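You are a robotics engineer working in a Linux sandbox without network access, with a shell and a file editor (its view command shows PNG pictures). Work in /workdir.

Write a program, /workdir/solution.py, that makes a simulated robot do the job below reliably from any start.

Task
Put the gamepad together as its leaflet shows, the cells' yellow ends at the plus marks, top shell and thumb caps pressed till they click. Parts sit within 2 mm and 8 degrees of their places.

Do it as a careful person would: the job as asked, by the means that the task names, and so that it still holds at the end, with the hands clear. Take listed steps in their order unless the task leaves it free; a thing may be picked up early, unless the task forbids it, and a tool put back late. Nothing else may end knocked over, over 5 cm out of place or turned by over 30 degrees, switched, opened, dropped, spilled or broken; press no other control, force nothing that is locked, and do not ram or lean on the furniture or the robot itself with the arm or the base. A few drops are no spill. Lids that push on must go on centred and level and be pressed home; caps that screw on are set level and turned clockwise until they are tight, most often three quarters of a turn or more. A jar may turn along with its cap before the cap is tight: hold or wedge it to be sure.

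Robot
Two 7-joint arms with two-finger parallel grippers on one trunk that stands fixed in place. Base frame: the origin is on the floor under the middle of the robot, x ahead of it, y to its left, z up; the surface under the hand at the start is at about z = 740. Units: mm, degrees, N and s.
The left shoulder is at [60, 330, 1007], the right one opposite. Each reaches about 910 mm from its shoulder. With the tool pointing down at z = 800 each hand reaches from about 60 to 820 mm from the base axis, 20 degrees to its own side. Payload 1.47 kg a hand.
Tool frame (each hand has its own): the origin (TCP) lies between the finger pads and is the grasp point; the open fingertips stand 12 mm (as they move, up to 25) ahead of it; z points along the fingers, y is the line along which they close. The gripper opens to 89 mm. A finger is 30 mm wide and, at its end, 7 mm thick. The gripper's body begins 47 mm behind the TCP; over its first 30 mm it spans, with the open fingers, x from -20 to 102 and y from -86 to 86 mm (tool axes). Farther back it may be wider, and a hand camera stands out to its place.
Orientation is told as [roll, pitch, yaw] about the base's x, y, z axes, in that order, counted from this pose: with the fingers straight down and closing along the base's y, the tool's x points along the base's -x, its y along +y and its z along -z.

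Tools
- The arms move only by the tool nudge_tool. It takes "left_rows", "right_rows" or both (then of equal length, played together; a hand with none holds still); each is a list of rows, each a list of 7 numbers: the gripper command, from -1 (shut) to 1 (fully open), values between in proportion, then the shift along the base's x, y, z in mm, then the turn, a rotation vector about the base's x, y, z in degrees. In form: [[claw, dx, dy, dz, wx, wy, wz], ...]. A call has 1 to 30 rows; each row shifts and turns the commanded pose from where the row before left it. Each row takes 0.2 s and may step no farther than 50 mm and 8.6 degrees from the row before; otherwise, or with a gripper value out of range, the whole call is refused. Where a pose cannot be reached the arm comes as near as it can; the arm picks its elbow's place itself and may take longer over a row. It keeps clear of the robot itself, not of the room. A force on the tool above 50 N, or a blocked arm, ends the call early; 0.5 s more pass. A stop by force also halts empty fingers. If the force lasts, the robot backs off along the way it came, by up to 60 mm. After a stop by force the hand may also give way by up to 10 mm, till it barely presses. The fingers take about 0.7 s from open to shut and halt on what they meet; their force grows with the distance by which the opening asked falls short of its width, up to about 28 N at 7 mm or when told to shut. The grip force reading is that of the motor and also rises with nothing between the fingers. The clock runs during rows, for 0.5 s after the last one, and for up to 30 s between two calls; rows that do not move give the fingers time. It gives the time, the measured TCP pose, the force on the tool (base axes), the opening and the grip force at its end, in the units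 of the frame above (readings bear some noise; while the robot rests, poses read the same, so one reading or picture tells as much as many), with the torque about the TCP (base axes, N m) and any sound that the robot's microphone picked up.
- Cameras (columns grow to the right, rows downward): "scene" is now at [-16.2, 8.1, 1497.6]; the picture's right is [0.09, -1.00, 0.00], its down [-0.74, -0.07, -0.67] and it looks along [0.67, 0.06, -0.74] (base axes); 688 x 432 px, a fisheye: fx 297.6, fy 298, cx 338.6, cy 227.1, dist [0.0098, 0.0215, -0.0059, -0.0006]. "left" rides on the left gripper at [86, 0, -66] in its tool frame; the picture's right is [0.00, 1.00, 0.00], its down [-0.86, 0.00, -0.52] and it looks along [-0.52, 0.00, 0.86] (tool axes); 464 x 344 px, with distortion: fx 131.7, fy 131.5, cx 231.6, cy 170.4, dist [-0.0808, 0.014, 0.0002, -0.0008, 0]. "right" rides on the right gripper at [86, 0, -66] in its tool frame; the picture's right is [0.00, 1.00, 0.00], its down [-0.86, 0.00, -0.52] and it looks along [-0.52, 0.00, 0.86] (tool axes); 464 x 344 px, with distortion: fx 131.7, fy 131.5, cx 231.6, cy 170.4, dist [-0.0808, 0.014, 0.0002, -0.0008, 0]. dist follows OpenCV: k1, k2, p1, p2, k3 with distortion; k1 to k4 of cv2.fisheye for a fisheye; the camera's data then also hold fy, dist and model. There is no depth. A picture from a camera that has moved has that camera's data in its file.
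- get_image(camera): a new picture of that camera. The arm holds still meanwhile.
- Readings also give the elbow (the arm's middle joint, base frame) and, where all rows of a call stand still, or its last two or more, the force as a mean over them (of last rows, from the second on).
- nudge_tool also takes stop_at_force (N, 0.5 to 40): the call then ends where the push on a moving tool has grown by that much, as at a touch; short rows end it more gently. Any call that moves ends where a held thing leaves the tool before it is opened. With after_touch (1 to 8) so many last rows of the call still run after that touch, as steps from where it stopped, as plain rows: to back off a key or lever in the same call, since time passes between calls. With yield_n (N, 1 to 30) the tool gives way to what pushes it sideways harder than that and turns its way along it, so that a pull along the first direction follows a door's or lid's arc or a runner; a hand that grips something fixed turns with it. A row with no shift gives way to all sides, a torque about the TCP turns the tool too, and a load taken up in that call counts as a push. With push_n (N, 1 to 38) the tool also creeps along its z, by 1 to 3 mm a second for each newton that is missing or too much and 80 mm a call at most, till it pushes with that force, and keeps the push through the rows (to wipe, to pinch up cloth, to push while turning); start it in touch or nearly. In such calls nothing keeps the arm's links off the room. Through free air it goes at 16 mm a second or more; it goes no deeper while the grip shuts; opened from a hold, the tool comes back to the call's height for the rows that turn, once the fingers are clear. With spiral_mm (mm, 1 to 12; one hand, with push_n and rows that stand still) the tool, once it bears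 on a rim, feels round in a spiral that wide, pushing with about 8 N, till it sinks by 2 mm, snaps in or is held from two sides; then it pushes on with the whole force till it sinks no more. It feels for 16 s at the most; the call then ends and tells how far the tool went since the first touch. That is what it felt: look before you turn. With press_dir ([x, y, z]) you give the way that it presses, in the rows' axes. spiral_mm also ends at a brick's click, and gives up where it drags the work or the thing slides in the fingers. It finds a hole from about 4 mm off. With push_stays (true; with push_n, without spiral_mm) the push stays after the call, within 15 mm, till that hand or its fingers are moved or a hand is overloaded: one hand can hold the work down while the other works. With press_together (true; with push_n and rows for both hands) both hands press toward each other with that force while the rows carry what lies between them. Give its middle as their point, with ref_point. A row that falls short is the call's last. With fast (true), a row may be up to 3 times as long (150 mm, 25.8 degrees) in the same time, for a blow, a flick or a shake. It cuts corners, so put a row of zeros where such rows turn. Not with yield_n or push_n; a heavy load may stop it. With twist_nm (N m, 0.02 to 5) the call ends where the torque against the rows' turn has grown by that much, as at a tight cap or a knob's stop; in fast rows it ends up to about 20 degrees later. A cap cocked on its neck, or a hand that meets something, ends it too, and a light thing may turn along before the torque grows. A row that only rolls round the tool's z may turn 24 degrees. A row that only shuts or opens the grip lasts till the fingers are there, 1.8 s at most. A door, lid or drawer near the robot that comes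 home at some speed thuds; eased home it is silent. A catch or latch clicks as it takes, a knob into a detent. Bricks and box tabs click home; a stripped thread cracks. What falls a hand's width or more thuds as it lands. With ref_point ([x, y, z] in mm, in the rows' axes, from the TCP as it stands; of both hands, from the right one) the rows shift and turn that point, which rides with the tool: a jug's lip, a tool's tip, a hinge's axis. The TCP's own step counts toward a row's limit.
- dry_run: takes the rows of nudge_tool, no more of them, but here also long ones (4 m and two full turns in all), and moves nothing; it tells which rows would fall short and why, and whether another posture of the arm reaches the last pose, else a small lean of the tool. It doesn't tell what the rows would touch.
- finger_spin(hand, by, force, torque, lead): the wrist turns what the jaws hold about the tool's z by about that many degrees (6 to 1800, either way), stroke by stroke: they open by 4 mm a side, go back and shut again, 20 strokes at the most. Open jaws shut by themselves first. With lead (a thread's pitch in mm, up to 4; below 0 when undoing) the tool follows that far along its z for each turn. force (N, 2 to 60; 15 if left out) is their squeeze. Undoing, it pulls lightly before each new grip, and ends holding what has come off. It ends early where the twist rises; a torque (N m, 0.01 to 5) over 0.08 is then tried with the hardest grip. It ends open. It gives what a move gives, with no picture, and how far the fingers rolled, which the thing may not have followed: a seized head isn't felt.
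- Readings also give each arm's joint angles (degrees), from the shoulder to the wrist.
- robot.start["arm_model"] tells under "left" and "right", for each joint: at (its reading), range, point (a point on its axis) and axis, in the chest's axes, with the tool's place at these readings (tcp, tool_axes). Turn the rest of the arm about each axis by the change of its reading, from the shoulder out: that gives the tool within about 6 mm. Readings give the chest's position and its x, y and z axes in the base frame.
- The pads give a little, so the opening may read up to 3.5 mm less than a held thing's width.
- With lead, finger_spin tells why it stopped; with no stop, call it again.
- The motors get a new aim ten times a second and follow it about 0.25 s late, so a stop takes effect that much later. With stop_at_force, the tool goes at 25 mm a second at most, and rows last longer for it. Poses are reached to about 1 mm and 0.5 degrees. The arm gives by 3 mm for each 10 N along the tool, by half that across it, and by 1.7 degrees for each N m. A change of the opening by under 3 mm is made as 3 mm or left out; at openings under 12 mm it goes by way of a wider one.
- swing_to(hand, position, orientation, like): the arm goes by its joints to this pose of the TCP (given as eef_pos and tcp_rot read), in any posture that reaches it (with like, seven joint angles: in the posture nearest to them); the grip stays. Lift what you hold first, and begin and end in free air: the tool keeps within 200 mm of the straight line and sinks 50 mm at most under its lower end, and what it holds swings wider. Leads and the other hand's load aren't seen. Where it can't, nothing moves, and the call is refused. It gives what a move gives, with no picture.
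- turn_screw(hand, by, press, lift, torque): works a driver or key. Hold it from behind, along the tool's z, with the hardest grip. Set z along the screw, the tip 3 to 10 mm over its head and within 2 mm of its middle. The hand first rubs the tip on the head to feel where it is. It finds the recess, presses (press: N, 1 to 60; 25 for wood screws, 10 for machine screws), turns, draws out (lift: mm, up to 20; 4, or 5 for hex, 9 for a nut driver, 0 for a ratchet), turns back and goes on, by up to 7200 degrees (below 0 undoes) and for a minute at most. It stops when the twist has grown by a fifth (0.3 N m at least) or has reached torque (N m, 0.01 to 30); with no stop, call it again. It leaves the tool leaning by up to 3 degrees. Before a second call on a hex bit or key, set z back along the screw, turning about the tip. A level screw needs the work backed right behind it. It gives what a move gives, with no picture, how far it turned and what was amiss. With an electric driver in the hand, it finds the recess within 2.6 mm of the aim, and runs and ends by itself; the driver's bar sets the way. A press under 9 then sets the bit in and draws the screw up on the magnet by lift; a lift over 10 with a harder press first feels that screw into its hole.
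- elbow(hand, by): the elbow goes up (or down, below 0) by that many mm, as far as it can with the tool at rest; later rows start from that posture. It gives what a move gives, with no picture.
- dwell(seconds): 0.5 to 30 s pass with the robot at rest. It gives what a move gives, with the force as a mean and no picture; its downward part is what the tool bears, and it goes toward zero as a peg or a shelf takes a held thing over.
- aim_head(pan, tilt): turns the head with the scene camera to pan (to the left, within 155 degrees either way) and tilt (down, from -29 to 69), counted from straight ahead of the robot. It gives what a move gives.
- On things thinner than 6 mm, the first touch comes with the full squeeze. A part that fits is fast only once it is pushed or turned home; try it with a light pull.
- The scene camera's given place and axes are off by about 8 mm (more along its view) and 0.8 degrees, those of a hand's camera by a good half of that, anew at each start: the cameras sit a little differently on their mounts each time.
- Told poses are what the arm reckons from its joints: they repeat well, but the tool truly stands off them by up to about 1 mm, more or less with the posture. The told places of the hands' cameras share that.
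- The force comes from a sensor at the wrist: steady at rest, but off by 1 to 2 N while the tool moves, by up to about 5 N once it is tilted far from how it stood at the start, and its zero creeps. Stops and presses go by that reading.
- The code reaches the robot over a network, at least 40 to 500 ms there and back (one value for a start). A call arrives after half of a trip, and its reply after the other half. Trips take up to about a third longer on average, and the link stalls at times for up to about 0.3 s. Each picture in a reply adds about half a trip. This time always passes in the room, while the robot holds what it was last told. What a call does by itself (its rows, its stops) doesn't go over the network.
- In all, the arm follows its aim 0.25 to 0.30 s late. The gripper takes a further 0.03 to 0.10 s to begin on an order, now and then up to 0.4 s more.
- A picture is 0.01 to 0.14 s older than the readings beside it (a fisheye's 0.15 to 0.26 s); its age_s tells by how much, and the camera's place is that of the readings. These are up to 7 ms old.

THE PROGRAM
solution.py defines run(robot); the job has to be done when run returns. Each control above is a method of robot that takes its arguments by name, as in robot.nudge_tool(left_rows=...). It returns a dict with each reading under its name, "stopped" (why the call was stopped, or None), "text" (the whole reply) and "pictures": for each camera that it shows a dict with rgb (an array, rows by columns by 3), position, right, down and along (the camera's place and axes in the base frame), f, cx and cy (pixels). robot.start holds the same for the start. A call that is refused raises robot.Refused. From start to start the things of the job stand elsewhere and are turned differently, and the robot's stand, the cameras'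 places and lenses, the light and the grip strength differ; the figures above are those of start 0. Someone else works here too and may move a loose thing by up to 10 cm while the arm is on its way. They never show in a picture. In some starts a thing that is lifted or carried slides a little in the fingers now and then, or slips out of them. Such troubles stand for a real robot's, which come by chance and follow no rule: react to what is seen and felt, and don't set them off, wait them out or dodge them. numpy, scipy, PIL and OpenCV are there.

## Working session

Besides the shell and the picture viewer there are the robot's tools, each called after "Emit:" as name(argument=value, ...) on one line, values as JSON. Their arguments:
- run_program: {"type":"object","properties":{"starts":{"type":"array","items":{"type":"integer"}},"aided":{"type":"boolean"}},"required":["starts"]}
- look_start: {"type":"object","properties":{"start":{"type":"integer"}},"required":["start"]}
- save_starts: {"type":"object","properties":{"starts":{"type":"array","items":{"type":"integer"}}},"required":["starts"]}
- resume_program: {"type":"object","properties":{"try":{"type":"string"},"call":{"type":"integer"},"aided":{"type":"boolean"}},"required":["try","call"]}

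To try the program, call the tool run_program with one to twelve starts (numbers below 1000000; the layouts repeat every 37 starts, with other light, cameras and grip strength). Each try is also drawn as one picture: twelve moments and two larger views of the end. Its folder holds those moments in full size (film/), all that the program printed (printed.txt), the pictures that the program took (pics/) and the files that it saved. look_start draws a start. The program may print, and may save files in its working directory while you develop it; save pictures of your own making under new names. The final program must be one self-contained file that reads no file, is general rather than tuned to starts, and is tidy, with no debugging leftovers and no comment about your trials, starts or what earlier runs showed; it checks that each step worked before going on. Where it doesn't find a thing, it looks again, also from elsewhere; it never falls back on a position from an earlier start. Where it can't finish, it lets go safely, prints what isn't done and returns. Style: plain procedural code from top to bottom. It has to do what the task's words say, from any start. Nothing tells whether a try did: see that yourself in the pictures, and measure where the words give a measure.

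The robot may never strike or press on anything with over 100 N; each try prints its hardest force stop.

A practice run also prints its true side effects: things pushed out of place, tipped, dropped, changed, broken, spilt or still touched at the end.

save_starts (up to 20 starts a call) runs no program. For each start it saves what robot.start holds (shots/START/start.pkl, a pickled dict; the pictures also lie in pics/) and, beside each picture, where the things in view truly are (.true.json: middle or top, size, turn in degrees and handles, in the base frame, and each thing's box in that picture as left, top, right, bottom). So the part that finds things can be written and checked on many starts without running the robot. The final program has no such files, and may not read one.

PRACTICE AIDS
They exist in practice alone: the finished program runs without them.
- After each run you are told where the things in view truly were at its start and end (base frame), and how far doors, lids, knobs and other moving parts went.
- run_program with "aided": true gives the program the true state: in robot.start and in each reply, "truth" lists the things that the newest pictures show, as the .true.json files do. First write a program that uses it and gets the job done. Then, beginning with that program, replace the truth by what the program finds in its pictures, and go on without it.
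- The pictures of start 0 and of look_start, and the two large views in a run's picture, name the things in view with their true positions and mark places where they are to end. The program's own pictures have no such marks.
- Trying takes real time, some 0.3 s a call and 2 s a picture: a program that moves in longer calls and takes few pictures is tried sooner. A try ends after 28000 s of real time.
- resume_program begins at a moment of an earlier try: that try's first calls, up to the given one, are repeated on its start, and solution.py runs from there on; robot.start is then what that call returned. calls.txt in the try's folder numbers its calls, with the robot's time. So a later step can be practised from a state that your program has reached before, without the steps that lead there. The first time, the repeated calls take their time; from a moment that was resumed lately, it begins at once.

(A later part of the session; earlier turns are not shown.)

```bash
cd /workdir && ls && ls dev && wc -l src/*.py && cat dev/drop.py && cat build.py
```

```text
__pycache__
build.py
dev
pics
runs
shots
solution.py
src
start0
a.pkl
a.png
aided.py
b.pkl
b.png
ba.py
ba2.py
base.py
bm.py
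bm2.py
bm3.py
bm4.py
bm5.py
c.png
cam.py
capa.py
capb.py
capx.py
crops.py
drop.py
dv.py
ed.py
eh.py
ev.py
exp1.py
hooks.py
hy.py
inhand.py
lib.py
mL.npy
mR.npy
models_v.py
mos.py
motors.pkl
mv.py
my.py
my2.py
my3.py
my4.py
o_motor.py
o_stick.py
res.py
sd.py
sh2.py
sh3.py
shape.py
show.py
sm.py
spk.py
stats.py
stats2.py
t1.py
t2.log
t2.py
t3.log
t3.py
t4.py
t5.py
t6.py
t7.py
t8.py
t9.py
tf.py
ti.py
ti2.py
ti3.py
tm.py
tm2.py
tob.py
topx.py
tp.py
ts.pkl
ts.py
ts2.py
ts3.py
ts4.py
ts5.py
tz.py
vf.py
vk.py
vk2.py
vm.py
vq.py
vw.py
  137 src/10_geom.py
  143 src/20_models.py
   86 src/25_parts.py
  218 src/30_vision.py
  127 src/35_search.py
  172 src/40_motion.py
   93 src/50_sight.py
  148 src/60_find.py
  445 src/70_job.py
 1569 total


# ================= practice: let parts fall on the way, to exercise the recovery
ATTEMPTS=10
_RNG=[None];_LEFT=[0];_ARM=[0];_send=send;_carry_over=carry_over;_put_in2=put_in
DROP={'speaker':.5,'motor':.4,'cell':.4,'board':.5,'stick module':.4,'direction pad':.5,'menu strip':.5,'button pad':.5,'top shell':.5,'thumb cap':.4}
def carry_over(rig,hand,part,pose,height):
    if _LEFT[0] and height!=10 and holding(rig,hand,part): _ARM[0]=2;_LEFT[0]-=1
    return _carry_over(rig,hand,part,pose,height)
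_BEGAN=[1e99]
def send(rig,hand,rows,**o):
    if _time.time()-_BEGAN[0]>600 and rig.claw[hand]>0: _BEGAN[0]=1e99;raise TimeoutError
    if _ARM[0]!=2: return _send(rig,hand,rows,**o)
    _ARM[0]=0;n=min(len(rows),30);k=int(_RNG[0].integers(3,n+1));w=(opening(rig,hand)+8)/44.5-1
    order(rig,'nudge_tool',**{hand+'_rows':[[w if i>=k-3 else -1.,*map(float,r)] for i,r in enumerate(rows[:k])]})
    note('   NOTE let fall',k,'of',n,P(hand_pose(rig,hand)));_send(rig,hand,[[0]*6]);return 'fell'
def put_in(rig,kind,host,place):
    if _RNG[0] is None: _RNG[0]=np.random.default_rng(int(abs(rig.robot.start['left_eef_pos'][0])*10)+SEED)
    if kind not in DROP: return dict(new_thing(kind,shifted(host['pose']@place,x=-400,z=-30)))
    _LEFT[0]=int(DROP[kind]+_RNG[0].random());_ARM[0]=0
    _BEGAN[0]=_time.time()
    try: r=_put_in2(rig,kind,host,place)
    except TimeoutError: r=None;note('FAILED by time')
    _BEGAN[0]=1e99
    if r is None and kind not in('board','top shell'):
        move(rig,rig.working,rise(rig,rig.working,850));return new_thing(kind,host['pose']@place)
    return r
SEED=0

DROP={'board':2,'top shell':1}
import sys,glob,re
parts=[f for f in sorted(glob.glob('/workdir/src/*.py'))]+['/workdir/dev/'+a+'.py' for a in sys.argv[1:]]
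text='\n\n\n'.join(open(f).read().strip('\n') for f in parts)+'\n'
text=re.sub(r'\n{4,}','\n\n\n',text)
if not sys.argv[1:]: text=re.sub(r'\n +note\(.*','',text)
open('/workdir/solution.py','w').write(text)
import py_compile;py_compile.compile('/workdir/solution.py',doraise=True)
```

```bash
cd /workdir && cat src/70_job.py
```

```text
# ---------------------------------------------------------------- taking and placing a part

def hold_pose(part, jaws, slide=0.0, roll=0.0, pitch=0.0):
    """The hand's pose in the part's frame. A leaning hand has one fingertip higher than the other."""
    tips = tip_corners(part["width"])
    hold = (frame(np.add(part["hold"], (slide, 0, 0)), jaws)
            @ frame((-part["back"], 0, 0), turn=(roll, pitch + part["pitch"], 0))
            @ frame((0, 0, tip_drop(part["width"]))))
    lower, higher = np.sort(carry(hold, tips)[:, 2].reshape(-1, 2).min(0))
    return shifted(hold, z=part["hold"][2] - higher + min(higher - lower, part["give"]))


def plan_grasp(hand, part, seat):
    """The least leaning hold that the arm reaches, where the part lies and at its seat."""
    lying, spins = level(part["pose"]), range(0, 360, part["period"] or 360)
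    turns = sorted(((spin, jaws) for spin in spins for jaws in part["jaws"]), key=lambda turn: sum(
        twist(hand, pose @ hold_pose(part, turn[1])) ** 2 for pose in (lying @ frame(yaw=turn[0]), seat)))
    leans = sorted(((slide, roll, pitch) for slide in part["slides"] for roll in range(-14, 15)
                    for pitch in range(-24, 25, 4)), key=lambda lean: np.abs(lean) @ (0.1, 1, 0.3))
    for lean in leans:
        for spin, jaws in turns[:2]:
            hold = hold_pose(part, jaws, *lean)
            grasp = lying @ frame(yaw=spin) @ hold
            short = max(TABLE - 0.5 - tips_height(grasp, part), 0)
            if (short <= part["give"] * (lean[1] == 0) and reachable(hand, grasp)
                    and reachable(hand, shifted(seat @ hold, z=20))):
                part["pose"] = part["pose"] @ frame(yaw=spin)
                return shifted(hold, z=short)
    return None


def holding(rig, hand, part):
    return abs(opening(rig, hand) - part["width"]) < 4 + part["width"] / 20


def tips_height(pose, part):
    return carry(pose, tip_corners(part["width"]))[:, 2].min()


def hover(rig, hand, part, grasp):
    """Open the fingers for the part and bring them just over it."""
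    take_turn(rig, hand)
    set_claw(rig, hand, part["width"] * 1.1 + 9)
    travel(rig, hand, shifted(grasp, z=part["pose"][2, 3] + part["height"] + 10 - tips_height(grasp, part)))


def lift(rig, hand, part, hold):
    """Come down round the part, grip it and raise it. Tells whether it is held."""
    grasp, top = level(part["pose"]) @ hold, part["pose"][2, 3] + part["height"]
    move(rig, hand, shifted(grasp, z=top + 4 - tips_height(grasp, part)), step=6, stop_at_force=5)
    if move(rig, hand, grasp, step=4, stop_at_force=5) and tips_height(hand_pose(rig, hand), part) > top - 3:
        return False
    grip(rig, hand, 0)
    if not holding(rig, hand, part):
        return False
    part["pose"], part["hand"] = inv(hand_pose(rig, hand)) @ part["pose"], hand
    part["pose"][1, 3] = inv(hold)[1, 3]
    part["pivot"] = inv(part["pose"]) @ frame((0, 0, 3 - tip_drop(part["width"])))
    move(rig, hand, shifted(grasp, z=12), step=6)
    return True


def pick(rig, part, view, seat, seen_twice):
    """Look whether the part is still there as the hand comes down, and lift it. Tells whether it is held."""
    hand, others = view["hand"], scenery(rig, part)
    if not part["period"]:
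        part["pose"] = frame(part["pose"][:3, 3], yaw_of(seat))
    hold = plan_grasp(hand, part, seat)
    if hold is None:
        return False
    hover(rig, hand, part, level(part["pose"]) @ hold)
    views, before = [view, look(rig, hand)], part["pose"]
    clear = judge(views, part, (3, 3, 0, 0, 0, 8), others) > 1
    there = clear if part["large"] else likeness(views[-1], part, others) > 0.52
    if not there:
        part["pose"] = before
    if part["kind"] == "motor":
        part["pose"] = frame(part["pose"][:3, 3], weight_yaw(view, part) or yaw_of(part["pose"]))
    return (there or seen_twice) and lift(rig, hand, part, hold)


def carry_over(rig, hand, part, pose, height):
    """Bring the held part to this height over this pose. Tells whether it is still held."""
    if holding(rig, hand, part):
        hanging = -min(carry(part["pose"], part["mesh"]["points"])[:, 2].min(), -26)
        travel(rig, hand, shifted(pose @ inv(part["pose"]), z=height), hanging + 3, 22)
    return holding(rig, hand, part)


def release(rig, hand, part):
    """Open the fingers a little and draw them out upward."""
    if part["hand"]:
        part["pose"], part["hand"] = hand_pose(rig, hand) @ part["pose"], None
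        part["pivot"] = frame((0, 0, part["height"] / 2))
    grip(rig, hand, opening(rig, hand) + 5)
    move(rig, hand, shifted(rig.aim[hand], z=28), step=10)


def put_down(rig, hand, part, pose):
    """Set the held part down by touch. Tells whether it was held all the way."""
    brought = carry_over(rig, hand, part, pose, 10)
    if brought:
        move(rig, hand, shifted(rig.aim[hand], z=-20), step=1.2, stop_at_force=3)
    release(rig, hand, part)
    return brought


def next_offset(missed, play, doubt):
    """The likeliest place of the seat, given the offsets at which the part didn't go in."""
    spots = np.mgrid[-6:6:49j, -6:6:49j].reshape(2, -1).T * play
    chance = np.exp(-(spots ** 2).sum(1) / (5 * doubt * play ** 2))
    for miss in missed:
        chance *= 1 - 0.9 * np.exp(-((spots - miss) ** 2).sum(1) / play ** 2)
    return spots[chance.argmax()]


def measure_hold(rig, views, part):
    """See how the part sits in the fingers: mostly as it was gripped, but it may have slid a long way."""
    gripped, others, spin = part["pose"], scenery(rig, part), 6 if part["kind"] == "motor" else 0.7
    clear = judge(views, part, (1.5, 0.6, 3, 4, 5, spin), others) > 0.7
    if not clear or norm((part["pose"] - gripped)[:3] @ (0, 0, part["height"] / 2, 1)) < 2.8:
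        part["pose"] = gripped
        fit(views, [(part, (0.4, 0.3, 0.7, 1, 1.5, spin * bool(part["period"])))], others)


def insert(rig, hand, part, host, place):
    """Lower the part into its seat. Where it bears on a rim instead, lift it and try a little aside."""
    missed = []
    for doubt in (1, 3):
        if not carry_over(rig, hand, part, host["pose"] @ place, part["entry"] + 8):
            return False
        views = [look(rig, hand)]
        follow(rig, views, rig.built.get("top shell", host), [part])
        measure_hold(rig, views, part)
        target = host["pose"] @ place @ inv(part["pose"])
        tips = tips_height(inv(host["pose"]) @ target, part)
        above, lowest = part["entry"], max(part["lowest"] - tips, -1.5) if part["lowest"] else -1.5
        for _ in range(round(7 / part["play"])):
            aside = shifted(target, *next_offset([miss - target[:2, 3] for miss in missed], part["play"], doubt))
            start = max(above, lowest) + 2.5
            move(rig, hand, rise(rig, hand, target[2, 3] + start), shifted(aside, z=start), step=4)
            move(rig, hand, shifted(aside, z=lowest), step=0.7 + above / 25, stop_at_force=3)
            above = hand_pose(rig, hand)[2, 3] - target[2, 3]
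            note("   TOUCH", np.round(hand_pose(rig, hand)[:2, 3] - target[:2, 3], 1), round(above, 1), round(lowest, 1))
            if not holding(rig, hand, part):
                return False
            if above < max(part["proud"], lowest + 1):
                return True
            missed.append(hand_pose(rig, hand)[:2, 3])
    return False


def upright_hand(rig, point):
    """The working hand, unless only the other one reaches this point with its fingers straight down."""
    hand = rig.working if stretch(rig.working, frame(point)) < FULL_STRETCH - 5 else nearer_hand(point)
    take_turn(rig, hand)
    return hand


def turn_in_seat(rig, part, by):
    """Grip a round part in its seat and turn it."""
    middle = carry(part["pose"], part["hold"]) + (0, 0, 3.3 + tip_drop(part["width"]))
    hand = upright_hand(rig, middle)
    grasp = frame(middle, 90 * SIDE[hand])
    set_claw(rig, hand, part["width"] + 6)
    travel(rig, hand, shifted(grasp, z=16))
    if not move(rig, hand, grasp, step=3, stop_at_force=5):
        grip(rig, hand, 0)
        move(rig, hand, rig.aim[hand] @ frame(yaw=by))
    release(rig, hand, part)


def yaw_in_seat(rig, part, seat):
    """Look at the part from above, and from aside if need be. Gives how far it is turned, or None if it isn't there."""
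    hand, yaw = rig.working, lean_and_yaw(rig.aim[rig.working])[1]
    for back in (10, -25, 45):
        part["pose"] = seat.copy()
        travel(rig, hand, viewpoint(rig, hand, seat[:3, 3], yaw, 125 + part["radius"] / 3, back))
        view = look(rig, hand)
        seen = judge([view], part, (2, 2, 0, 0, 0, 5), scenery(rig, part)) > (1 if part["large"] else 0.5)
        if seen and distance(part, seat[:3, 3]) < 4.5:
            found = weight_yaw(view, part) if part["kind"] == "motor" else yaw_of(part["pose"])
            if found is not None:
                return wrap(found - yaw_of(seat))
    return None


def inspect(rig, part, seat):
    """Tells whether the part lies at its seat. A motor that has turned in its round seat is trued up."""
    for tolerance in (3.5, 3.5, 3.5, 6):
        error = yaw_in_seat(rig, part, seat)
        if error is None or part["kind"] != "motor":
            return error is not None and abs(error) < 8
        note("   NOTE yaw", round(error, 1))
        if abs(error) < tolerance:
            return True
        turn_in_seat(rig, part, -error)
    return False


def press_home(rig, part, seat):
    """Feel with the shut fingertips whether the part is down, and press it down if it isn't.

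    The arm yields outward under load, so each push leans inward. Strokes to the sides free a caught edge.
    """
    point = carry(seat, (*part["hold"][:2], part["height"] + tip_drop(0)))
    hand = upright_hand(rig, point)
    spot, force = frame(point, 90 * SIDE[hand]), part["snap"] or 5
    set_claw(rig, hand, 0)
    travel(rig, hand, shifted(spot, z=8))
    if not move(rig, hand, shifted(spot, z=-4), step=0.9, stop_at_force=3):
        return False
    outward = np.radians(bearing(hand, spot[:3, 3]))
    for turn in (None, 180, 90, 270, 0, 135, 225, 45, 315):
        note("   PROBE", round(hand_pose(rig, hand)[2, 3] - spot[2, 3], 1))
        if rig.clicked if part["snap"] else hand_pose(rig, hand)[2, 3] - spot[2, 3] < 1.4:
            return True
        lean = -0.13 * force * np.array([np.cos(outward), np.sin(outward)])
        stroke = np.zeros(2) if turn is None else (1.2 + force / 10) * np.array(
            [np.cos(outward + np.radians(turn)), np.sin(outward + np.radians(turn))])
        push(rig, hand, force, [lean / 5] * 5 + [stroke / 4] * 4 + [-stroke / 4] * 2)
        force = min(1.2 * force, 1.45 * (part["snap"] or 5))
        move(rig, hand, shifted(spot, z=hand_pose(rig, hand)[2, 3] - spot[2, 3] + 3), step=2)
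        move(rig, hand, shifted(spot, z=-4), step=0.9, stop_at_force=3)
    return rig.clicked and bool(part["snap"])


def measure_stick(rig, stick):
    """See through the top shell's hole where the stick stands in its socket."""
    hand, middle = rig.working, carry(stick["pose"], (0, 0, stick["height"]))
    views = [look_down(rig, hand, middle, 100, back) for back in (0, 25)]
    follow(rig, views, rig.built["top shell"])
    fit(views, [(stick, (0.7, 0.7, 0, 0, 0, 0))], scenery(rig, stick), scales=(1,))


# ---------------------------------------------------------------- parts that have gone astray

MAP = 180


def lies_ready(part):
    """Tells whether the part stands upright on the table or on its usual rest. If so, its pose is set to that."""
    points, middle = part["mesh"]["points"], carry(part["pose"], (0, 0, part["height"] / 2))
    rest = min((TABLE, part["level"]), key=lambda z: abs(z + part["height"] / 2 - middle[2]))
    pose = frame((*middle[:2], rest), lean_and_yaw(part["pose"])[1])
    if part["quarters"] or np.abs(carry(pose, points) - carry(part["pose"], points))[:, 2].max() > 3:
        return False
    part["pose"] = pose
    return True


def hand_points(width):
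    """Points on the underside of the hand, from between its fingertips, as it comes down round a thing this wide."""
    rows = [(x, width / 2 + y, 0) for x in np.linspace(-15, 15, 13) for y in np.linspace(1, width / 20 + 12, 6)]
    rows += [(x, width * 0.55 + y, 10) for x in np.linspace(-9, 9, 8) for y in (14, 16.5, 19)]
    rows += [(-102, 30, 65), (-20, 86, 65), (20, 86, 65)]
    return np.array([(x, side * y, z) for x, y, z in rows for side in (-1, 1)])


def pinch(points, tips, above=0.5):
    """How pads with their tips at this pose meet these points: middle, width, depth and how far askew."""
    x, y, z = carry(inv(tips), points).T
    between = (abs(x) < 13) & (abs(y) < 85) & (z > above)
    if between.sum() < 2 or np.ptp(y[between]) < 4:
        return 0.0, 0.0, 0.0, np.inf
    spots, y = np.c_[x, z][between], y[between]
    sides = spots[y < y.min() + 0.8], spots[y > y.max() - 0.8]
    low, high = np.maximum(*(side.min(0) for side in sides)), np.minimum(*(side.max(0) for side in sides))
    askew = np.maximum(low - high, 0).sum() / np.ptp(y) + abs(low[0] + high[0]) / 250
    return (y.min() + y.max()) / 2, np.ptp(y), high[1], askew


def surroundings(rig, part, view):
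    """Two maps round the part, in 1 mm cells: how low the hand may go, and where the picture shows something."""
    image, _, points = from_above(view, carry(part["pose"], (0, 0, part["height"] / 2)), MAP, 1.0)
    known = heights([*rig.built.values(), *view["others"]], points)
    own = cv2.dilate(heights([part], points), np.ones((5, 5))) > TABLE
    edges = cv2.morphologyEx(tints(image), cv2.MORPH_GRADIENT, np.ones((3, 3))).sum(2)
    return known + np.where(known > TABLE, 0.8, -0.8), np.minimum(edges, 0.5) * ~own


def plan_fetch(rig, part, view, home, tried):
    """The surest pinch on a stray part that is clear of what lies round it and unlike those tried.

    Gives the hand's pose, the part's width there and the width that the open fingers have to pass, or None.
    """
    hand, middle, options = view["hand"], carry(part["pose"], (0, 0, part["height"] / 2)), []
    points, (floor, clutter) = carry(part["pose"], part["mesh"]["points"]), surroundings(rig, part, view)
    leans = [(0, 0, 0), (0, 15, 0), (0, 30, 0)] + [(roll, 0, 0) for roll in (-11, -6, 6, 11) if part["large"]]
    depths = (-7, -3.5) if part["hold"][2] < 0 else (-0.8, 4, 8)
    for base, spot, depth, yaw, lean, back in product(
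            (level(part["pose"]), part["pose"]), (part["hold"][:2], *part["spares"]), depths,
            range(0, 360, 15), leans, (0, -6, 6, -11, 11)):
        tips = base @ frame((*spot, depth), yaw) @ frame((back, 0, 0), turn=lean)
        aside, widest, _, askew = pinch(points, tips, -99)
        tips = tips @ frame((0, aside, 0))
        under = carry(tips, hand_points(widest))
        columns, rows = np.clip(np.round(under - middle).astype(int), -MAP, MAP).T[:2] + MAP
        tips = shifted(tips, z=max((floor[rows, columns] - under[:, 2]).max(), 0))
        aside, width, deep, leaning = pinch(points, tips)
        faults = max(9 - deep, 0) + 25 * max(askew, leaning)
        if widest < 72 and faults < 22:
            grasp = tips @ frame((0, aside, tip_drop(width)))
            repeats = sum((grasp[:3, 1] @ old[:3, 1]) ** 4 for old in tried if norm((grasp - old)[:3, 3]) < 15)
            awkward = 0.15 * abs(tips[2, 3] - middle[2] + part["height"] / 2) + (norm(spot) + width + norm(lean)) / 30
            risk = 8 * np.percentile(clutter[rows, columns], 98) + 5 * repeats
            options.append((faults + awkward + risk, grasp, width, widest + 2 * abs(aside)))
    for _, grasp, *widths in sorted(options, key=lambda option: option[0]):
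        if all(reachable(hand, pose) for pose in (grasp, shifted(grasp, z=15), home @ inv(part["pose"]) @ grasp)):
            return grasp, *widths
    return None


def tip_up(rig, part, spot):
    """Turn a part on the table back by quarters: grip it with the hand leant far over, and set it down."""
    hand, size = "right", np.ptp(part["mesh"]["points"], axis=0)
    part["width"] = size[1]
    take_turn(rig, hand)
    for _ in range(part["quarters"]):
        grasp = spot @ frame((-3, 0, 1), turn=(0, 62, 0)) @ frame((-15, 0, tip_drop(size[1])))
        turned = spot @ frame((0, 0, size[0] / 2), turn=(0, -84, 0)) @ frame((0, 0, -size[2] / 2)) @ inv(spot) @ grasp
        set_claw(rig, hand, size[1] + 14)
        travel(rig, hand, shifted(grasp, z=size[2] + 8))
        move(rig, hand, grasp, step=3, stop_at_force=4)
        if grip(rig, hand, 0) > 3:
            move(rig, hand, shifted(grasp, z=16), shifted(turned, z=16), step=10)
            move(rig, hand, shifted(turned, z=-4), step=1.2, stop_at_force=3)
        release(rig, hand, part)
        size = size[::-1]
    swing_aside(rig, hand)


def lay_out(rig, part, view, home, tried):
    """Fetch a stray part and stand it upright at this clear place. Gives the point at which to look for it."""
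    hand, lying = view["hand"], part["pose"][:3, 3]
    if part["quarters"]:
        home = frame(home[:3, 3], -90)
    plan = plan_fetch(rig, part, view, home, tried)
    if plan is None:
        return lying
    grasp, width, widest = plan
    note("   NOTE fetch", P(grasp), round(width), round(widest))
    tried.append(grasp)
    take_turn(rig, hand)
    set_claw(rig, hand, widest * 1.1 + 9)
    travel(rig, hand, within_reach(hand, grasp @ frame((0, 0, part["height"] + 14))))
    move(rig, hand, grasp, step=3, stop_at_force=4)
    part["width"] = grip(rig, hand, 0)
    if not 3 < part["width"] < widest + 4:
        release(rig, hand, part)
        return lying
    part["pose"], part["hand"] = inv(hand_pose(rig, hand)) @ part["pose"], hand
    move(rig, hand, shifted(rig.aim[hand], z=15), step=6)
    if not put_down(rig, hand, part, home):
        return (*part["pose"][:2, 3], TABLE)
    if part["quarters"]:
        tip_up(rig, part, home)
    return home[:3, 3]


# ---------------------------------------------------------------- the job

ATTEMPTS = 12


def put_in(rig, kind, host, place):
    """Fetch a part of this kind and seat it, anew if need be. Gives the part, or None."""
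    near, astray, failed, tried, rig.clicked = None, False, False, [], False
    home = frame(rig.spare, yaw_of(host["pose"] @ place))
    for _ in range(ATTEMPTS):
        if host["kind"] == "stick module":
            measure_stick(rig, host)
        part, view = locate(rig, kind, near, astray)
        if part is None and astray:
            break
        if part is None:
            astray = True
            continue
        unmoved = near is not None and distance(part, near) < 4
        hand, near = view["hand"], part["pose"][:3, 3]
        if astray and (failed and unmoved or not lies_ready(part)):
            near, failed = lay_out(rig, part, view, home, tried), False
            note("   NOTE laid", part["quarters"], np.round(near))
        elif not pick(rig, part, view, host["pose"] @ place, unmoved):
            note("   SEATED False")
            release(rig, hand, part)
            astray, failed = astray or failed, True
        elif not insert(rig, hand, part, host, place) and holding(rig, hand, part):
            note("   SEATED True False")
            near = home[:3, 3] if put_down(rig, hand, part, home) else (*part["pose"][:2, 3], TABLE)
            astray, failed = True, False
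        else:
            release(rig, hand, part)
            near, seat = (*part["pose"][:2, 3], TABLE), host["pose"] @ place
            if (rig.clicked or inspect(rig, part, seat)) and press_home(rig, part, seat):
                move(rig, rig.working, shifted(rig.aim[rig.working], z=15), step=8)
                return dict(part, pose=seat)
            note("   NOTE rejected")
            astray, failed = True, False
    return None


def let_go(rig):
    """Set down whatever the working hand holds, right where it is."""
    hand = rig.working
    if rig.claw[hand] == -1 and opening(rig, hand) > 3:
        rig.aim[hand] = hand_pose(rig, hand)
        move(rig, hand, shifted(rig.aim[hand], z=TABLE - rig.aim[hand][2, 3]), step=2, stop_at_force=3)
        grip(rig, hand, opening(rig, hand) + 5)


def new_rig(robot):
    """All that the program knows: the last reading, each hand's aim, claw and camera, and what is built."""
    rig = SimpleNamespace(robot=robot, reading=robot.start, aim={}, claw=dict.fromkeys(SIDE, 1.0), camera={},
                          zero=dict.fromkeys(SIDE, 0.0), working="right", survey=[], spare=None, built={},
                          clicked=False, knocks=0)
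    for hand in SIDE:
        picture = robot.start["pictures"][hand]
        rig.aim[hand] = hand_pose(rig, hand)
        rig.camera[hand] = new_camera(picture, inv(rig.aim[hand]) @ camera_pose(picture))
    return rig


def assemble(rig):
    views = set_up(rig)
    for name, kind, host, place in STEPS if views else ():
        yaw = plus_end(views, rig.built[host], place) if kind == "cell" else 0
        part = put_in(rig, kind, rig.built[host], frame(place, yaw))
        if part is None:
            break
        rig.built[name] = part


def run(robot):
    rig = new_rig(robot)
    try:
        assemble(rig)
    except (RuntimeError, robot.Refused) as trouble:
        print(f"Stopped: {trouble}")
        let_go(rig)
    park(rig, rig.working)
    missing = [name for name, *_ in STEPS if name not in rig.built]
    print("Not put in: " + ", ".join(missing) if missing else "The gamepad is together.")
```

```bash
cd /workdir && cat src/10_geom.py src/20_models.py src/25_parts.py
```

```text
"""Puts the gamepad together.

The hand cameras find each part by matching a drawn model of it to the picture. The part is lowered
into its seat by touch, looked at, and felt or pressed home with the shut fingertips.
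"""
from itertools import product
from types import SimpleNamespace

import cv2
import numpy as np
from scipy.spatial.transform import Rotation


# ---------------------------------------------------------------- poses

def frame(at=(0, 0, 0), yaw=0.0, turn=(0, 0, 0)):
    """A 4 x 4 pose: turned by yaw about z, then by a rotation vector, then shifted."""
    pose = np.eye(4)
    pose[:3, :3] = (Rotation.from_rotvec(turn, degrees=True)
                    * Rotation.from_euler("z", yaw, degrees=True)).as_matrix()
    pose[:3, 3] = at
    return pose


def carry(pose, points):
    return np.asarray(points, float) @ pose[:3, :3].T + pose[:3, 3]


def inv(pose):
    return np.linalg.inv(pose)


def turn_of(pose):
    return Rotation.from_matrix(pose[:3, :3]).as_rotvec(degrees=True)


def yaw_of(pose):
    return np.degrees(np.arctan2(pose[1, 0], pose[0, 0]))


def tilt_of(pose):
    return np.degrees(np.arccos(np.clip(pose[2, 2], -1, 1)))


def wrap(angle, period=360.0):
    return (angle + period / 2) % period - period / 2


def norm(vector):
    return float(np.linalg.norm(vector))


def distance(thing, point):
    return norm(thing["pose"][:2, 3] - point[:2])


def apart(one, other):
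    return distance(one, other["pose"][:3, 3])


# ---------------------------------------------------------------- shapes
# A face is (loops, colour); its first loop runs anticlockwise seen from outside.

def circle(x, y, radius, start=0.0, end=360.0):
    steps = max(3, round(abs(end - start) / 360 * np.clip(2.2 * radius + 6, 10, 32)))
    angles = np.radians(np.linspace(start, end, steps + 1))[:-1 if end - start == 360 else None]
    return np.c_[x + radius * np.cos(angles), y + radius * np.sin(angles)]


def oblong(x, y, half_x, half_y, cut=0.0):
    """A rectangle, with its far right corner cut off if asked."""
    corner = [(half_x, half_y - cut), (half_x - cut, half_y)] if cut else [(half_x, half_y)]
    return np.array([(-half_x, -half_y), (half_x, -half_y), *corner, (-half_x, half_y)]) + (x, y)


def grown(outline, by):
    edges = np.roll(outline, -1, 0) - outline
    after = edges[:, ::-1] * (1, -1) / np.linalg.norm(edges, axis=1, keepdims=True)
    before = np.roll(after, 1, 0)
    return outline + by * (before + after) / (1 + (before * after).sum(1, keepdims=True))


def raised(outline, z):
    return np.c_[outline, np.full(len(outline), z)]


def flat(outline, z, colour, holes=()):
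    return [([raised(loop, z) for loop in (outline, *holes)], colour)]


def swept(outline, profile, colour):
    """Walls that follow an outline; the profile lists (growth, z), up the outside first."""
    faces = []
    for (grow0, z0), (grow1, z1) in zip(profile, profile[1:]):
        low, high = grown(outline, grow0), grown(outline, grow1)
        if z0 == z1:
            faces += flat(low, z0, colour, [high])
            continue
        low, high = raised(low, z0), raised(high, z1)
        faces += [([np.array([low[i - 1], low[i], high[i], high[i - 1]])], colour)
                  for i in range(len(low))]
    return faces


def solid(outline, profile, colour, top=None):
    under = [([raised(grown(outline, profile[0][0]), profile[0][1])[::-1]], colour)]
    lid = flat(grown(outline, profile[-1][0]), profile[-1][1], top or colour)
    return under + swept(outline, profile, colour) + lid


def block(outline, z0, z1, colour, top=None):
    return solid(outline, [(0, z0), (0, z1)], colour, top)


def moved(faces, pose):
    return [([carry(pose, loop) for loop in loops], colour) for loops, colour in faces]


def mesh(faces):
    """Pack faces for drawing. Long edges are split, as the lens bends them."""
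    points, spans, normals, count = [], [], [], 0
    for loops, _ in faces:
        normal = np.cross(loops[0], np.roll(loops[0], -1, 0)).sum(0)
        normals.append(normal / norm(normal))
        spans.append([])
        for loop in loops:
            for a, b in zip(loop, np.roll(loop, -1, 0)):
                pieces = int(norm(b - a) // 9) + 1
                points += [a + (b - a) * i / pieces for i in range(pieces)]
            spans[-1].append((count, len(points)))
            count = len(points)
    return dict(points=np.array(points), spans=spans, normals=np.array(normals),
                first=np.array([span[0][0] for span in spans]),
                colours=np.array([colour for _, colour in faces], np.float32),
                polish=np.array([POLISHED.index(colour) + 1 if colour in POLISHED else 0 for _, colour in faces]))




# ---------------------------------------------------------------- what the things look like
# Each thing's frame lies in its underside: x to the player's right, y away from the player.

PALE, WHITE, STEEL, GOLD = (0.98, 0.97, 0.94), (1.1, 1.1, 1.1), (1.0, 1.0, 1.0), (0.85, 0.62, 0.2)
SLATE, COAL, GREEN = (0.42, 0.44, 0.5), (0.22, 0.22, 0.24), (0.25, 0.5, 0.32)
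TEAL, YELLOW, BLUE = (0.2, 0.62, 0.56), (1.0, 0.8, 0.22), (0.25, 0.42, 0.68)
ORANGE, RED, PURPLE = (0.85, 0.44, 0.22), (0.85, 0.27, 0.23), (0.47, 0.32, 0.68)
SHADE = (0.15, 0.2, 0.15)
POLISHED = CHROME, CHROME_SIDE, BRASS, BRASS_SIDE = (
    (1.25, 1.25, 1.3), (1.25, 1.22, 1.13), (1.2, 0.9, 0.25), (1.2, 0.85, 0.2))
CROSS = ((1, 0), (0, 1), (-1, 0), (0, -1))
FLOOR, RIM, POSTS, BOARD_TOP = 3.0, 11.8, 14.7, 2.2


def shell_outline():
    half = np.vstack([circle(32.6, -20, 5.6, 90, 17), circle(58.07, -26.34, 18.42, 191, 366),
                      [(70.3, 12.3)], circle(61.07, 35.88, 8.55, 0, 90)])
    return np.vstack([half, half[::-1] * (-1, 1)])


def fixture_faces():
    faces = block(oblong(0, 1, 87.25, 56.6), -8, 0.3, PALE)
    for side in (-1, 1):
        for x, y in ((76.4, 22.4), (39.9, 50.75), (20.05, -20.85)):
            faces += solid(circle(side * x, y, 5.8), [(0, 0), (0, 7.2), (-0.8, 8.2)], COAL)
    return faces


def lower_shell_faces():
    def ring(x, y, radius, top):
        return swept(circle(x, y, radius), [(1.9, FLOOR), (1.9, top), (0.3, top), (0, top - 1), (0, FLOOR)], SLATE)

    outline = shell_outline()
    faces = (swept(outline, [(0, 0), (0, RIM), (-2.3, RIM)], SLATE) + flat(grown(outline, -2.3), FLOOR, SLATE)
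             + swept(outline, [(-2.3, RIM), (-2.3, FLOOR)], COAL) + ring(0, 1.7, 9.7, 7.1))
    for side in (-1, 1):
        faces += ring(side * 57.5, -26.45, 10.6, 8.9) + block(circle(side * 56.9, 35.6, 2.55), FLOOR, POSTS, SLATE)
        faces += block(circle(side * 52, 0.6, 4), FLOOR, POSTS, SLATE)
        faces += solid(circle(side * 52, 0.6, 1.63), [(0, POSTS), (0, 17.8), (-0.8, 20.3)], SLATE)
        slot = side * 27
        for end in (-1, 1):
            faces += block(oblong(slot + end * 23.5, 24.6, 0.66, 4.9), FLOOR, 10.7, SLATE, STEEL)
            for y in (17.7, 31.5):
                faces += block(oblong(slot + end * 15, y, 1.8, 1), FLOOR, 8.65, COAL, SLATE)
        for mark in ((slot + 18.9, 37, 2.2, 0.4), (slot + 18.9, 37, 0.4, 2.2), (slot + 21.7, 24.6, 1.2, 4.5)):
            faces += flat(oblong(*mark), FLOOR + 0.2, GOLD)
    return faces


def board_faces():
    def walls(outline):
        return swept(outline, [(1.55, BOARD_TOP), (1.55, 6.05), (0.4, 6.05), (0, 5.9), (0, BOARD_TOP)], WHITE)

    face = BOARD_TOP + 0.3
    faces = block(oblong(0, 0, 64.7, 24.9), 0, BOARD_TOP, GREEN) + walls(oblong(0, 15.9, 16.45, 5.05))
    faces += walls(oblong(-49, 8, 13.55, 13.55)) + walls(oblong(49, 8, 14, 14, 4.8))
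    for x in (-10, 0, 10):
        faces += flat(circle(x, 15.9, 3), face, GOLD)
    for side in (-1, 1):
        faces += walls(oblong(side * 19, -11.3, 12.6, 11.25, 6.4))
        faces += flat(circle(side * 52, -15, 2.15), face, (0.1, 0.15, 0.1))
        for x, y in CROSS:
            faces += flat(circle(side * 49 + 8 * x, 8 + 8 * y, 3), face, GOLD)
        for strip in range(-2, 3):
            faces += flat(oblong(side * 19.85 + 2.5 * strip, -11.15, 0.7, 6), face, GOLD)
        for x, y in ((26, 13.85), (41, -17)):
            faces += block(oblong(side * x, y, 3.45, 3.45), BOARD_TOP, 3.5, COAL)
    return faces


def speaker_faces():
    return (solid(circle(0, 0, 8.95), [(0, 0), (0, 8.65), (-0.7, 9.35)], ORANGE)
            + flat(circle(0, 0, 6.6), 9.45, (0.26, 0.26, 0.28)))


def motor_faces():
    return (block(circle(0, 0, 9.8), 0, 12.9, CHROME_SIDE, CHROME) + block(circle(0, 0, 0.7), 12.9, 20.2, WHITE)
            + block(circle(0, 0.1, 8.1, -10, 190), 14.3, 19.9, BRASS_SIDE, BRASS))


def cell_faces():
    faces = (block(circle(0, 0, 5.15), -21.5, 9.2, BLUE) + block(circle(0, 0, 5.15), 9.2, 21.2, YELLOW)
             + block(circle(0, 0, 1.8), 21.2, 22.2, STEEL))
    return moved(faces, frame((0, 0, 5.15), turn=(0, 90, 0)))


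def stick_faces():
    gimbal, dark_teal = np.vstack([circle(-0.9, -0.15, 5.2, -90, 90), [(-6.1, 4.2), (-6.1, -5)]]), (0.16, 0.5, 0.48)
    return (block(oblong(0, 0, 12, 10.45, 5.5), 0, 2.9, (0.25, 0.33, 0.55), (0.14, 0.21, 0.41))
            + block(oblong(-0.9, 0.25, 6.4, 6.3), 2.9, 14.5, CHROME_SIDE, CHROME)
            + flat(gimbal, 15.4, (0.21, 0.13, 0.14))
            + block(oblong(-9, 0.05, 1.3, 4.65), 2.9, 13.75, dark_teal)
            + block(oblong(-1.4, 8.4, 4.6, 1.45), 2.9, 14.2, dark_teal)
            + block(oblong(-10, 0.25, 0.4, 1.8), 7.85, 11.4, STEEL)
            + block(oblong(7.65, 0.25, 1.65, 4.15), 2.9, 7, (0.25, 0.39, 0.4))
            + block(oblong(-1.2, 0, 1.8, 1.6), 14.5, 22.7, (0.2, 0.17, 0.18)))


def direction_pad_faces():
    return (block(oblong(0, 0, 12.85, 12.85), 0, 1.8, (0.27, 0.27, 0.28))
            + block(circle(0, 0, 11.2), 1.8, 17.4, (0.3, 0.3, 0.31))
            + block(oblong(0, 0, 10.85, 3.5), 17.4, 20.15, (0.47, 0.48, 0.53))
            + block(oblong(0, 0, 3.5, 10.85), 17.4, 20.15, (0.47, 0.48, 0.53)))


def button_pad_faces():
    faces = block(oblong(0, 0, 13.45, 13.45, 3.9), 0, 2.05, (0.75, 0.75, 0.76))
    for (x, y), colour in zip(CROSS, ((1.0, 0.5, 0.2), TEAL, YELLOW, (0.3, 0.48, 0.8))):
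        faces += solid(circle(8.45 * x, 8.45 * y, 4.05), [(0, 2.05), (0, 18.55), (-0.8, 20.45)], colour,
                       tuple(0.85 * value + 0.2 for value in colour))
    return faces


def menu_strip_faces():
    faces = block(oblong(0, 0, 15.85, 4.35), 0, 1.7, PURPLE) + block(oblong(0, 0, 12.5, 3), 1.7, 16.25, PURPLE)
    for x in (-10, 0, 10):
        faces += block(circle(x, 0, 2.7), 16.25, 18.6, PURPLE)
    return faces


def top_shell_faces():
    holes = [circle(-19, 4.5, 9.6), circle(19, 4.5, 9.6), circle(-48.95, 23.45, 12.65),
             np.vstack([circle(11.2, 31.4, 3.9, -90, 90), circle(-11.2, 31.4, 3.9, 90, 270)])]
    holes += [circle(48.95 + 8.55 * x, 23.45 + 8.55 * y, 4.9) for x, y in CROSS]
    faces = swept(shell_outline(), [(0.15, 0), (0.15, 20.9), (-0.25, 21.9)], WHITE)
    faces += flat(grown(shell_outline(), -0.25), 21.9, WHITE, holes)
    for number, hole in enumerate(holes):
        faces += swept(hole, [(0, 21.9), (0, 19.9)], (0.9, 0.9, 0.9))
        faces += flat(grown(hole, 9), 12, SHADE) if number < 2 else flat(hole, 19.9, SHADE)
    return faces


def thumb_cap_faces():
    profile = [(-0.7, 0), (-0.7, 1.2), (-2, 3), (-4.5, 4.5), (-4.5, 9.5), (0, 10.6), (0, 13.5), (-1.15, 14.6)]
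    socket = flat(circle(0, 0, 2.1)[::-1], -0.05, (0.35, 0.1, 0.08))
    return solid(circle(0, 0, 8.95), profile, RED) + socket


def finger_faces():
    """One finger, with its tip at z = 0 and its pad in the plane y = 0."""
    return block(oblong(0, 3.3, 14.5, 3.3), 0.8, 42, COAL) + block(oblong(0, 10, 9, 3.4), 10, 42, COAL)


# ---------------------------------------------------------------- the parts and their places

TABLE, TRAY, PLATE = 740.0, 744.0, 748.0


def kind(faces, level=TRAY, period=360, width=0.0, hold=(0, 0, 0), jaws=(0, 180), pitch=0.0, back=0.0,
         slides=(0,), give=2.0, spares=(), falls=(), lowest=0.0, entry=4.0, play=0.8, proud=2.4, snap=0.0,
         least=0.42, glossy=False):
    """What a kind of part looks like and how it is handled.

    level: the height at which it lies. period: the turn after which it looks the same (0: round).
    width, hold, jaws: the opening on it, the fingertips' middle and the hand's yaws, in its own frame.
    pitch, back: the hand leans forward so far and stands so far back, to keep clear of what is beside it.
    slides, give: how far the grip may lie along it, and higher up on it, where the reach or the room is short.
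    spares: other points by which it can be fetched. falls: how it may lie after a fall, as (spin, tilt).
    lowest: how low the fingertips may go beside its seat. entry: how deep it goes into its seat.
    play: its room there. proud: how high it may stand before it is pressed. snap: the force that it clicks at.
    least: the lowest score at which it is recognised. glossy: glare takes its colours, so only edges count.
    """
    shape = mesh(faces)
    height, radius = shape["points"][:, 2].max(), np.hypot(*shape["points"][:, :2].T).max()
    return dict(faces=faces, mesh=shape, height=height, radius=radius, large=radius > 40, quarters=0,
                pivot=frame((0, 0, height / 2)), level=level, period=period, width=width, hold=hold, jaws=jaws,
                pitch=pitch, back=back, slides=slides, give=give, spares=spares, falls=falls, lowest=lowest,
                entry=entry, play=play, proud=proud, snap=snap, least=least, glossy=glossy)


ANY_SIDE = [(spin, 93) for spin in (0, 90, 180, 270)]
KINDS = {
    "fixture": kind(fixture_faces(), PLATE),
    "lower shell": kind(lower_shell_faces(), PLATE, least=0.32),
    "speaker": kind(speaker_faces(), period=0, width=18, hold=(0, 2, 1.2), jaws=(90, 270),
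                    falls=[(0, 90), (0, 180)], lowest=9.4),
    "motor": kind(motor_faces(), width=20, hold=(0, 0, 6.5), falls=[*ANY_SIDE, (90, 141)], lowest=12.6, entry=6,
                  least=0.38),
    "cell": kind(cell_faces(), width=10.4, hold=(0, 0, 1.7), pitch=15, back=7, entry=8),
    "board": kind(board_faces(), 752, width=49.5, hold=(0, 0, -3.5), slides=(0, -10, 10, -19, 19), give=3,
                  spares=[(-35, 0), (35, 0)], lowest=12.6, entry=5.6, least=0.46, glossy=True),
    "stick module": kind(stick_faces(), width=18, hold=(0, 0.6, 5.5), falls=ANY_SIDE, least=0.36),
    "direction pad": kind(direction_pad_faces(), period=90, width=22.5, hold=(0, 0, 7), falls=[(0, 96), (0, 180)]),
    "menu strip": kind(menu_strip_faces(), period=180, width=6, hold=(0, 0, 7), falls=[(90, 96)], least=0.36),
    "button pad": kind(button_pad_faces(), width=20, hold=(0, 0, 8), jaws=(45, 135, 225, 315),
                       falls=[*ANY_SIDE, (0, 180)], least=0.36),
    "top shell": kind(top_shell_faces(), TABLE, width=59, hold=(0, 15, 7), slides=(0, -10, 10), give=10,
                      spares=[(-58, -28), (58, -28)], entry=26, proud=3.8, snap=22),
    "thumb cap": kind(thumb_cap_faces(), period=0, width=18, hold=(0, 0, 7), falls=[(0, 90), (0, 180)],
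                      entry=7.5, play=0.45, proud=4, snap=18),
}
FINGER = mesh(finger_faces())

# The leaflet's steps: name, kind, what it goes on, and where on that.
STEPS = (
    ("speaker", "speaker", "lower shell", (0, 1.7, FLOOR)),
    ("left motor", "motor", "lower shell", (-57.5, -26.45, FLOOR)),
    ("right motor", "motor", "lower shell", (57.5, -26.45, FLOOR)),
    ("left cell", "cell", "lower shell", (-27.4, 24.6, FLOOR)),
    ("right cell", "cell", "lower shell", (26.6, 24.6, FLOOR)),
    ("board", "board", "lower shell", (0, 15.6, POSTS)),
    ("left stick", "stick module", "board", (-19, -11.25, BOARD_TOP)),
    ("right stick", "stick module", "board", (19, -11.25, BOARD_TOP)),
    ("direction pad", "direction pad", "board", (-49, 8, BOARD_TOP)),
    ("menu strip", "menu strip", "board", (0, 15.9, BOARD_TOP)),
    ("button pad", "button pad", "board", (49, 8, BOARD_TOP)),
    ("top shell", "top shell", "lower shell", (0, 0, RIM)),
    ("left cap", "thumb cap", "left stick", (-1.0, 0, 16.4)),
    ("right cap", "thumb cap", "right stick", (-1.0, 0, 16.4)),
)


def new_thing(name, pose=None):
    return dict(KINDS[name], kind=name, pose=pose, hand=None)


def tumbled(name):
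    """Models of the part as it may lie after a fall, tilted about y by one or two quarter turns."""
    usual, ways = new_thing(name), []
    for spin, tilt in usual["falls"]:
        turn = frame(yaw=spin, turn=(0, tilt, 0))
        points = carry(turn, usual["mesh"]["points"])
        low, high = points.min(0), points.max(0)
        faces = moved(usual["faces"], frame(-np.r_[(low + high)[:2] / 2, low[2]]) @ turn)
        way = kind(faces, period=usual["period"] if tilt == 180 else 360, least=usual["least"])
        ways.append({**usual, **way, "quarters": tilt // 90})
    return ways
```

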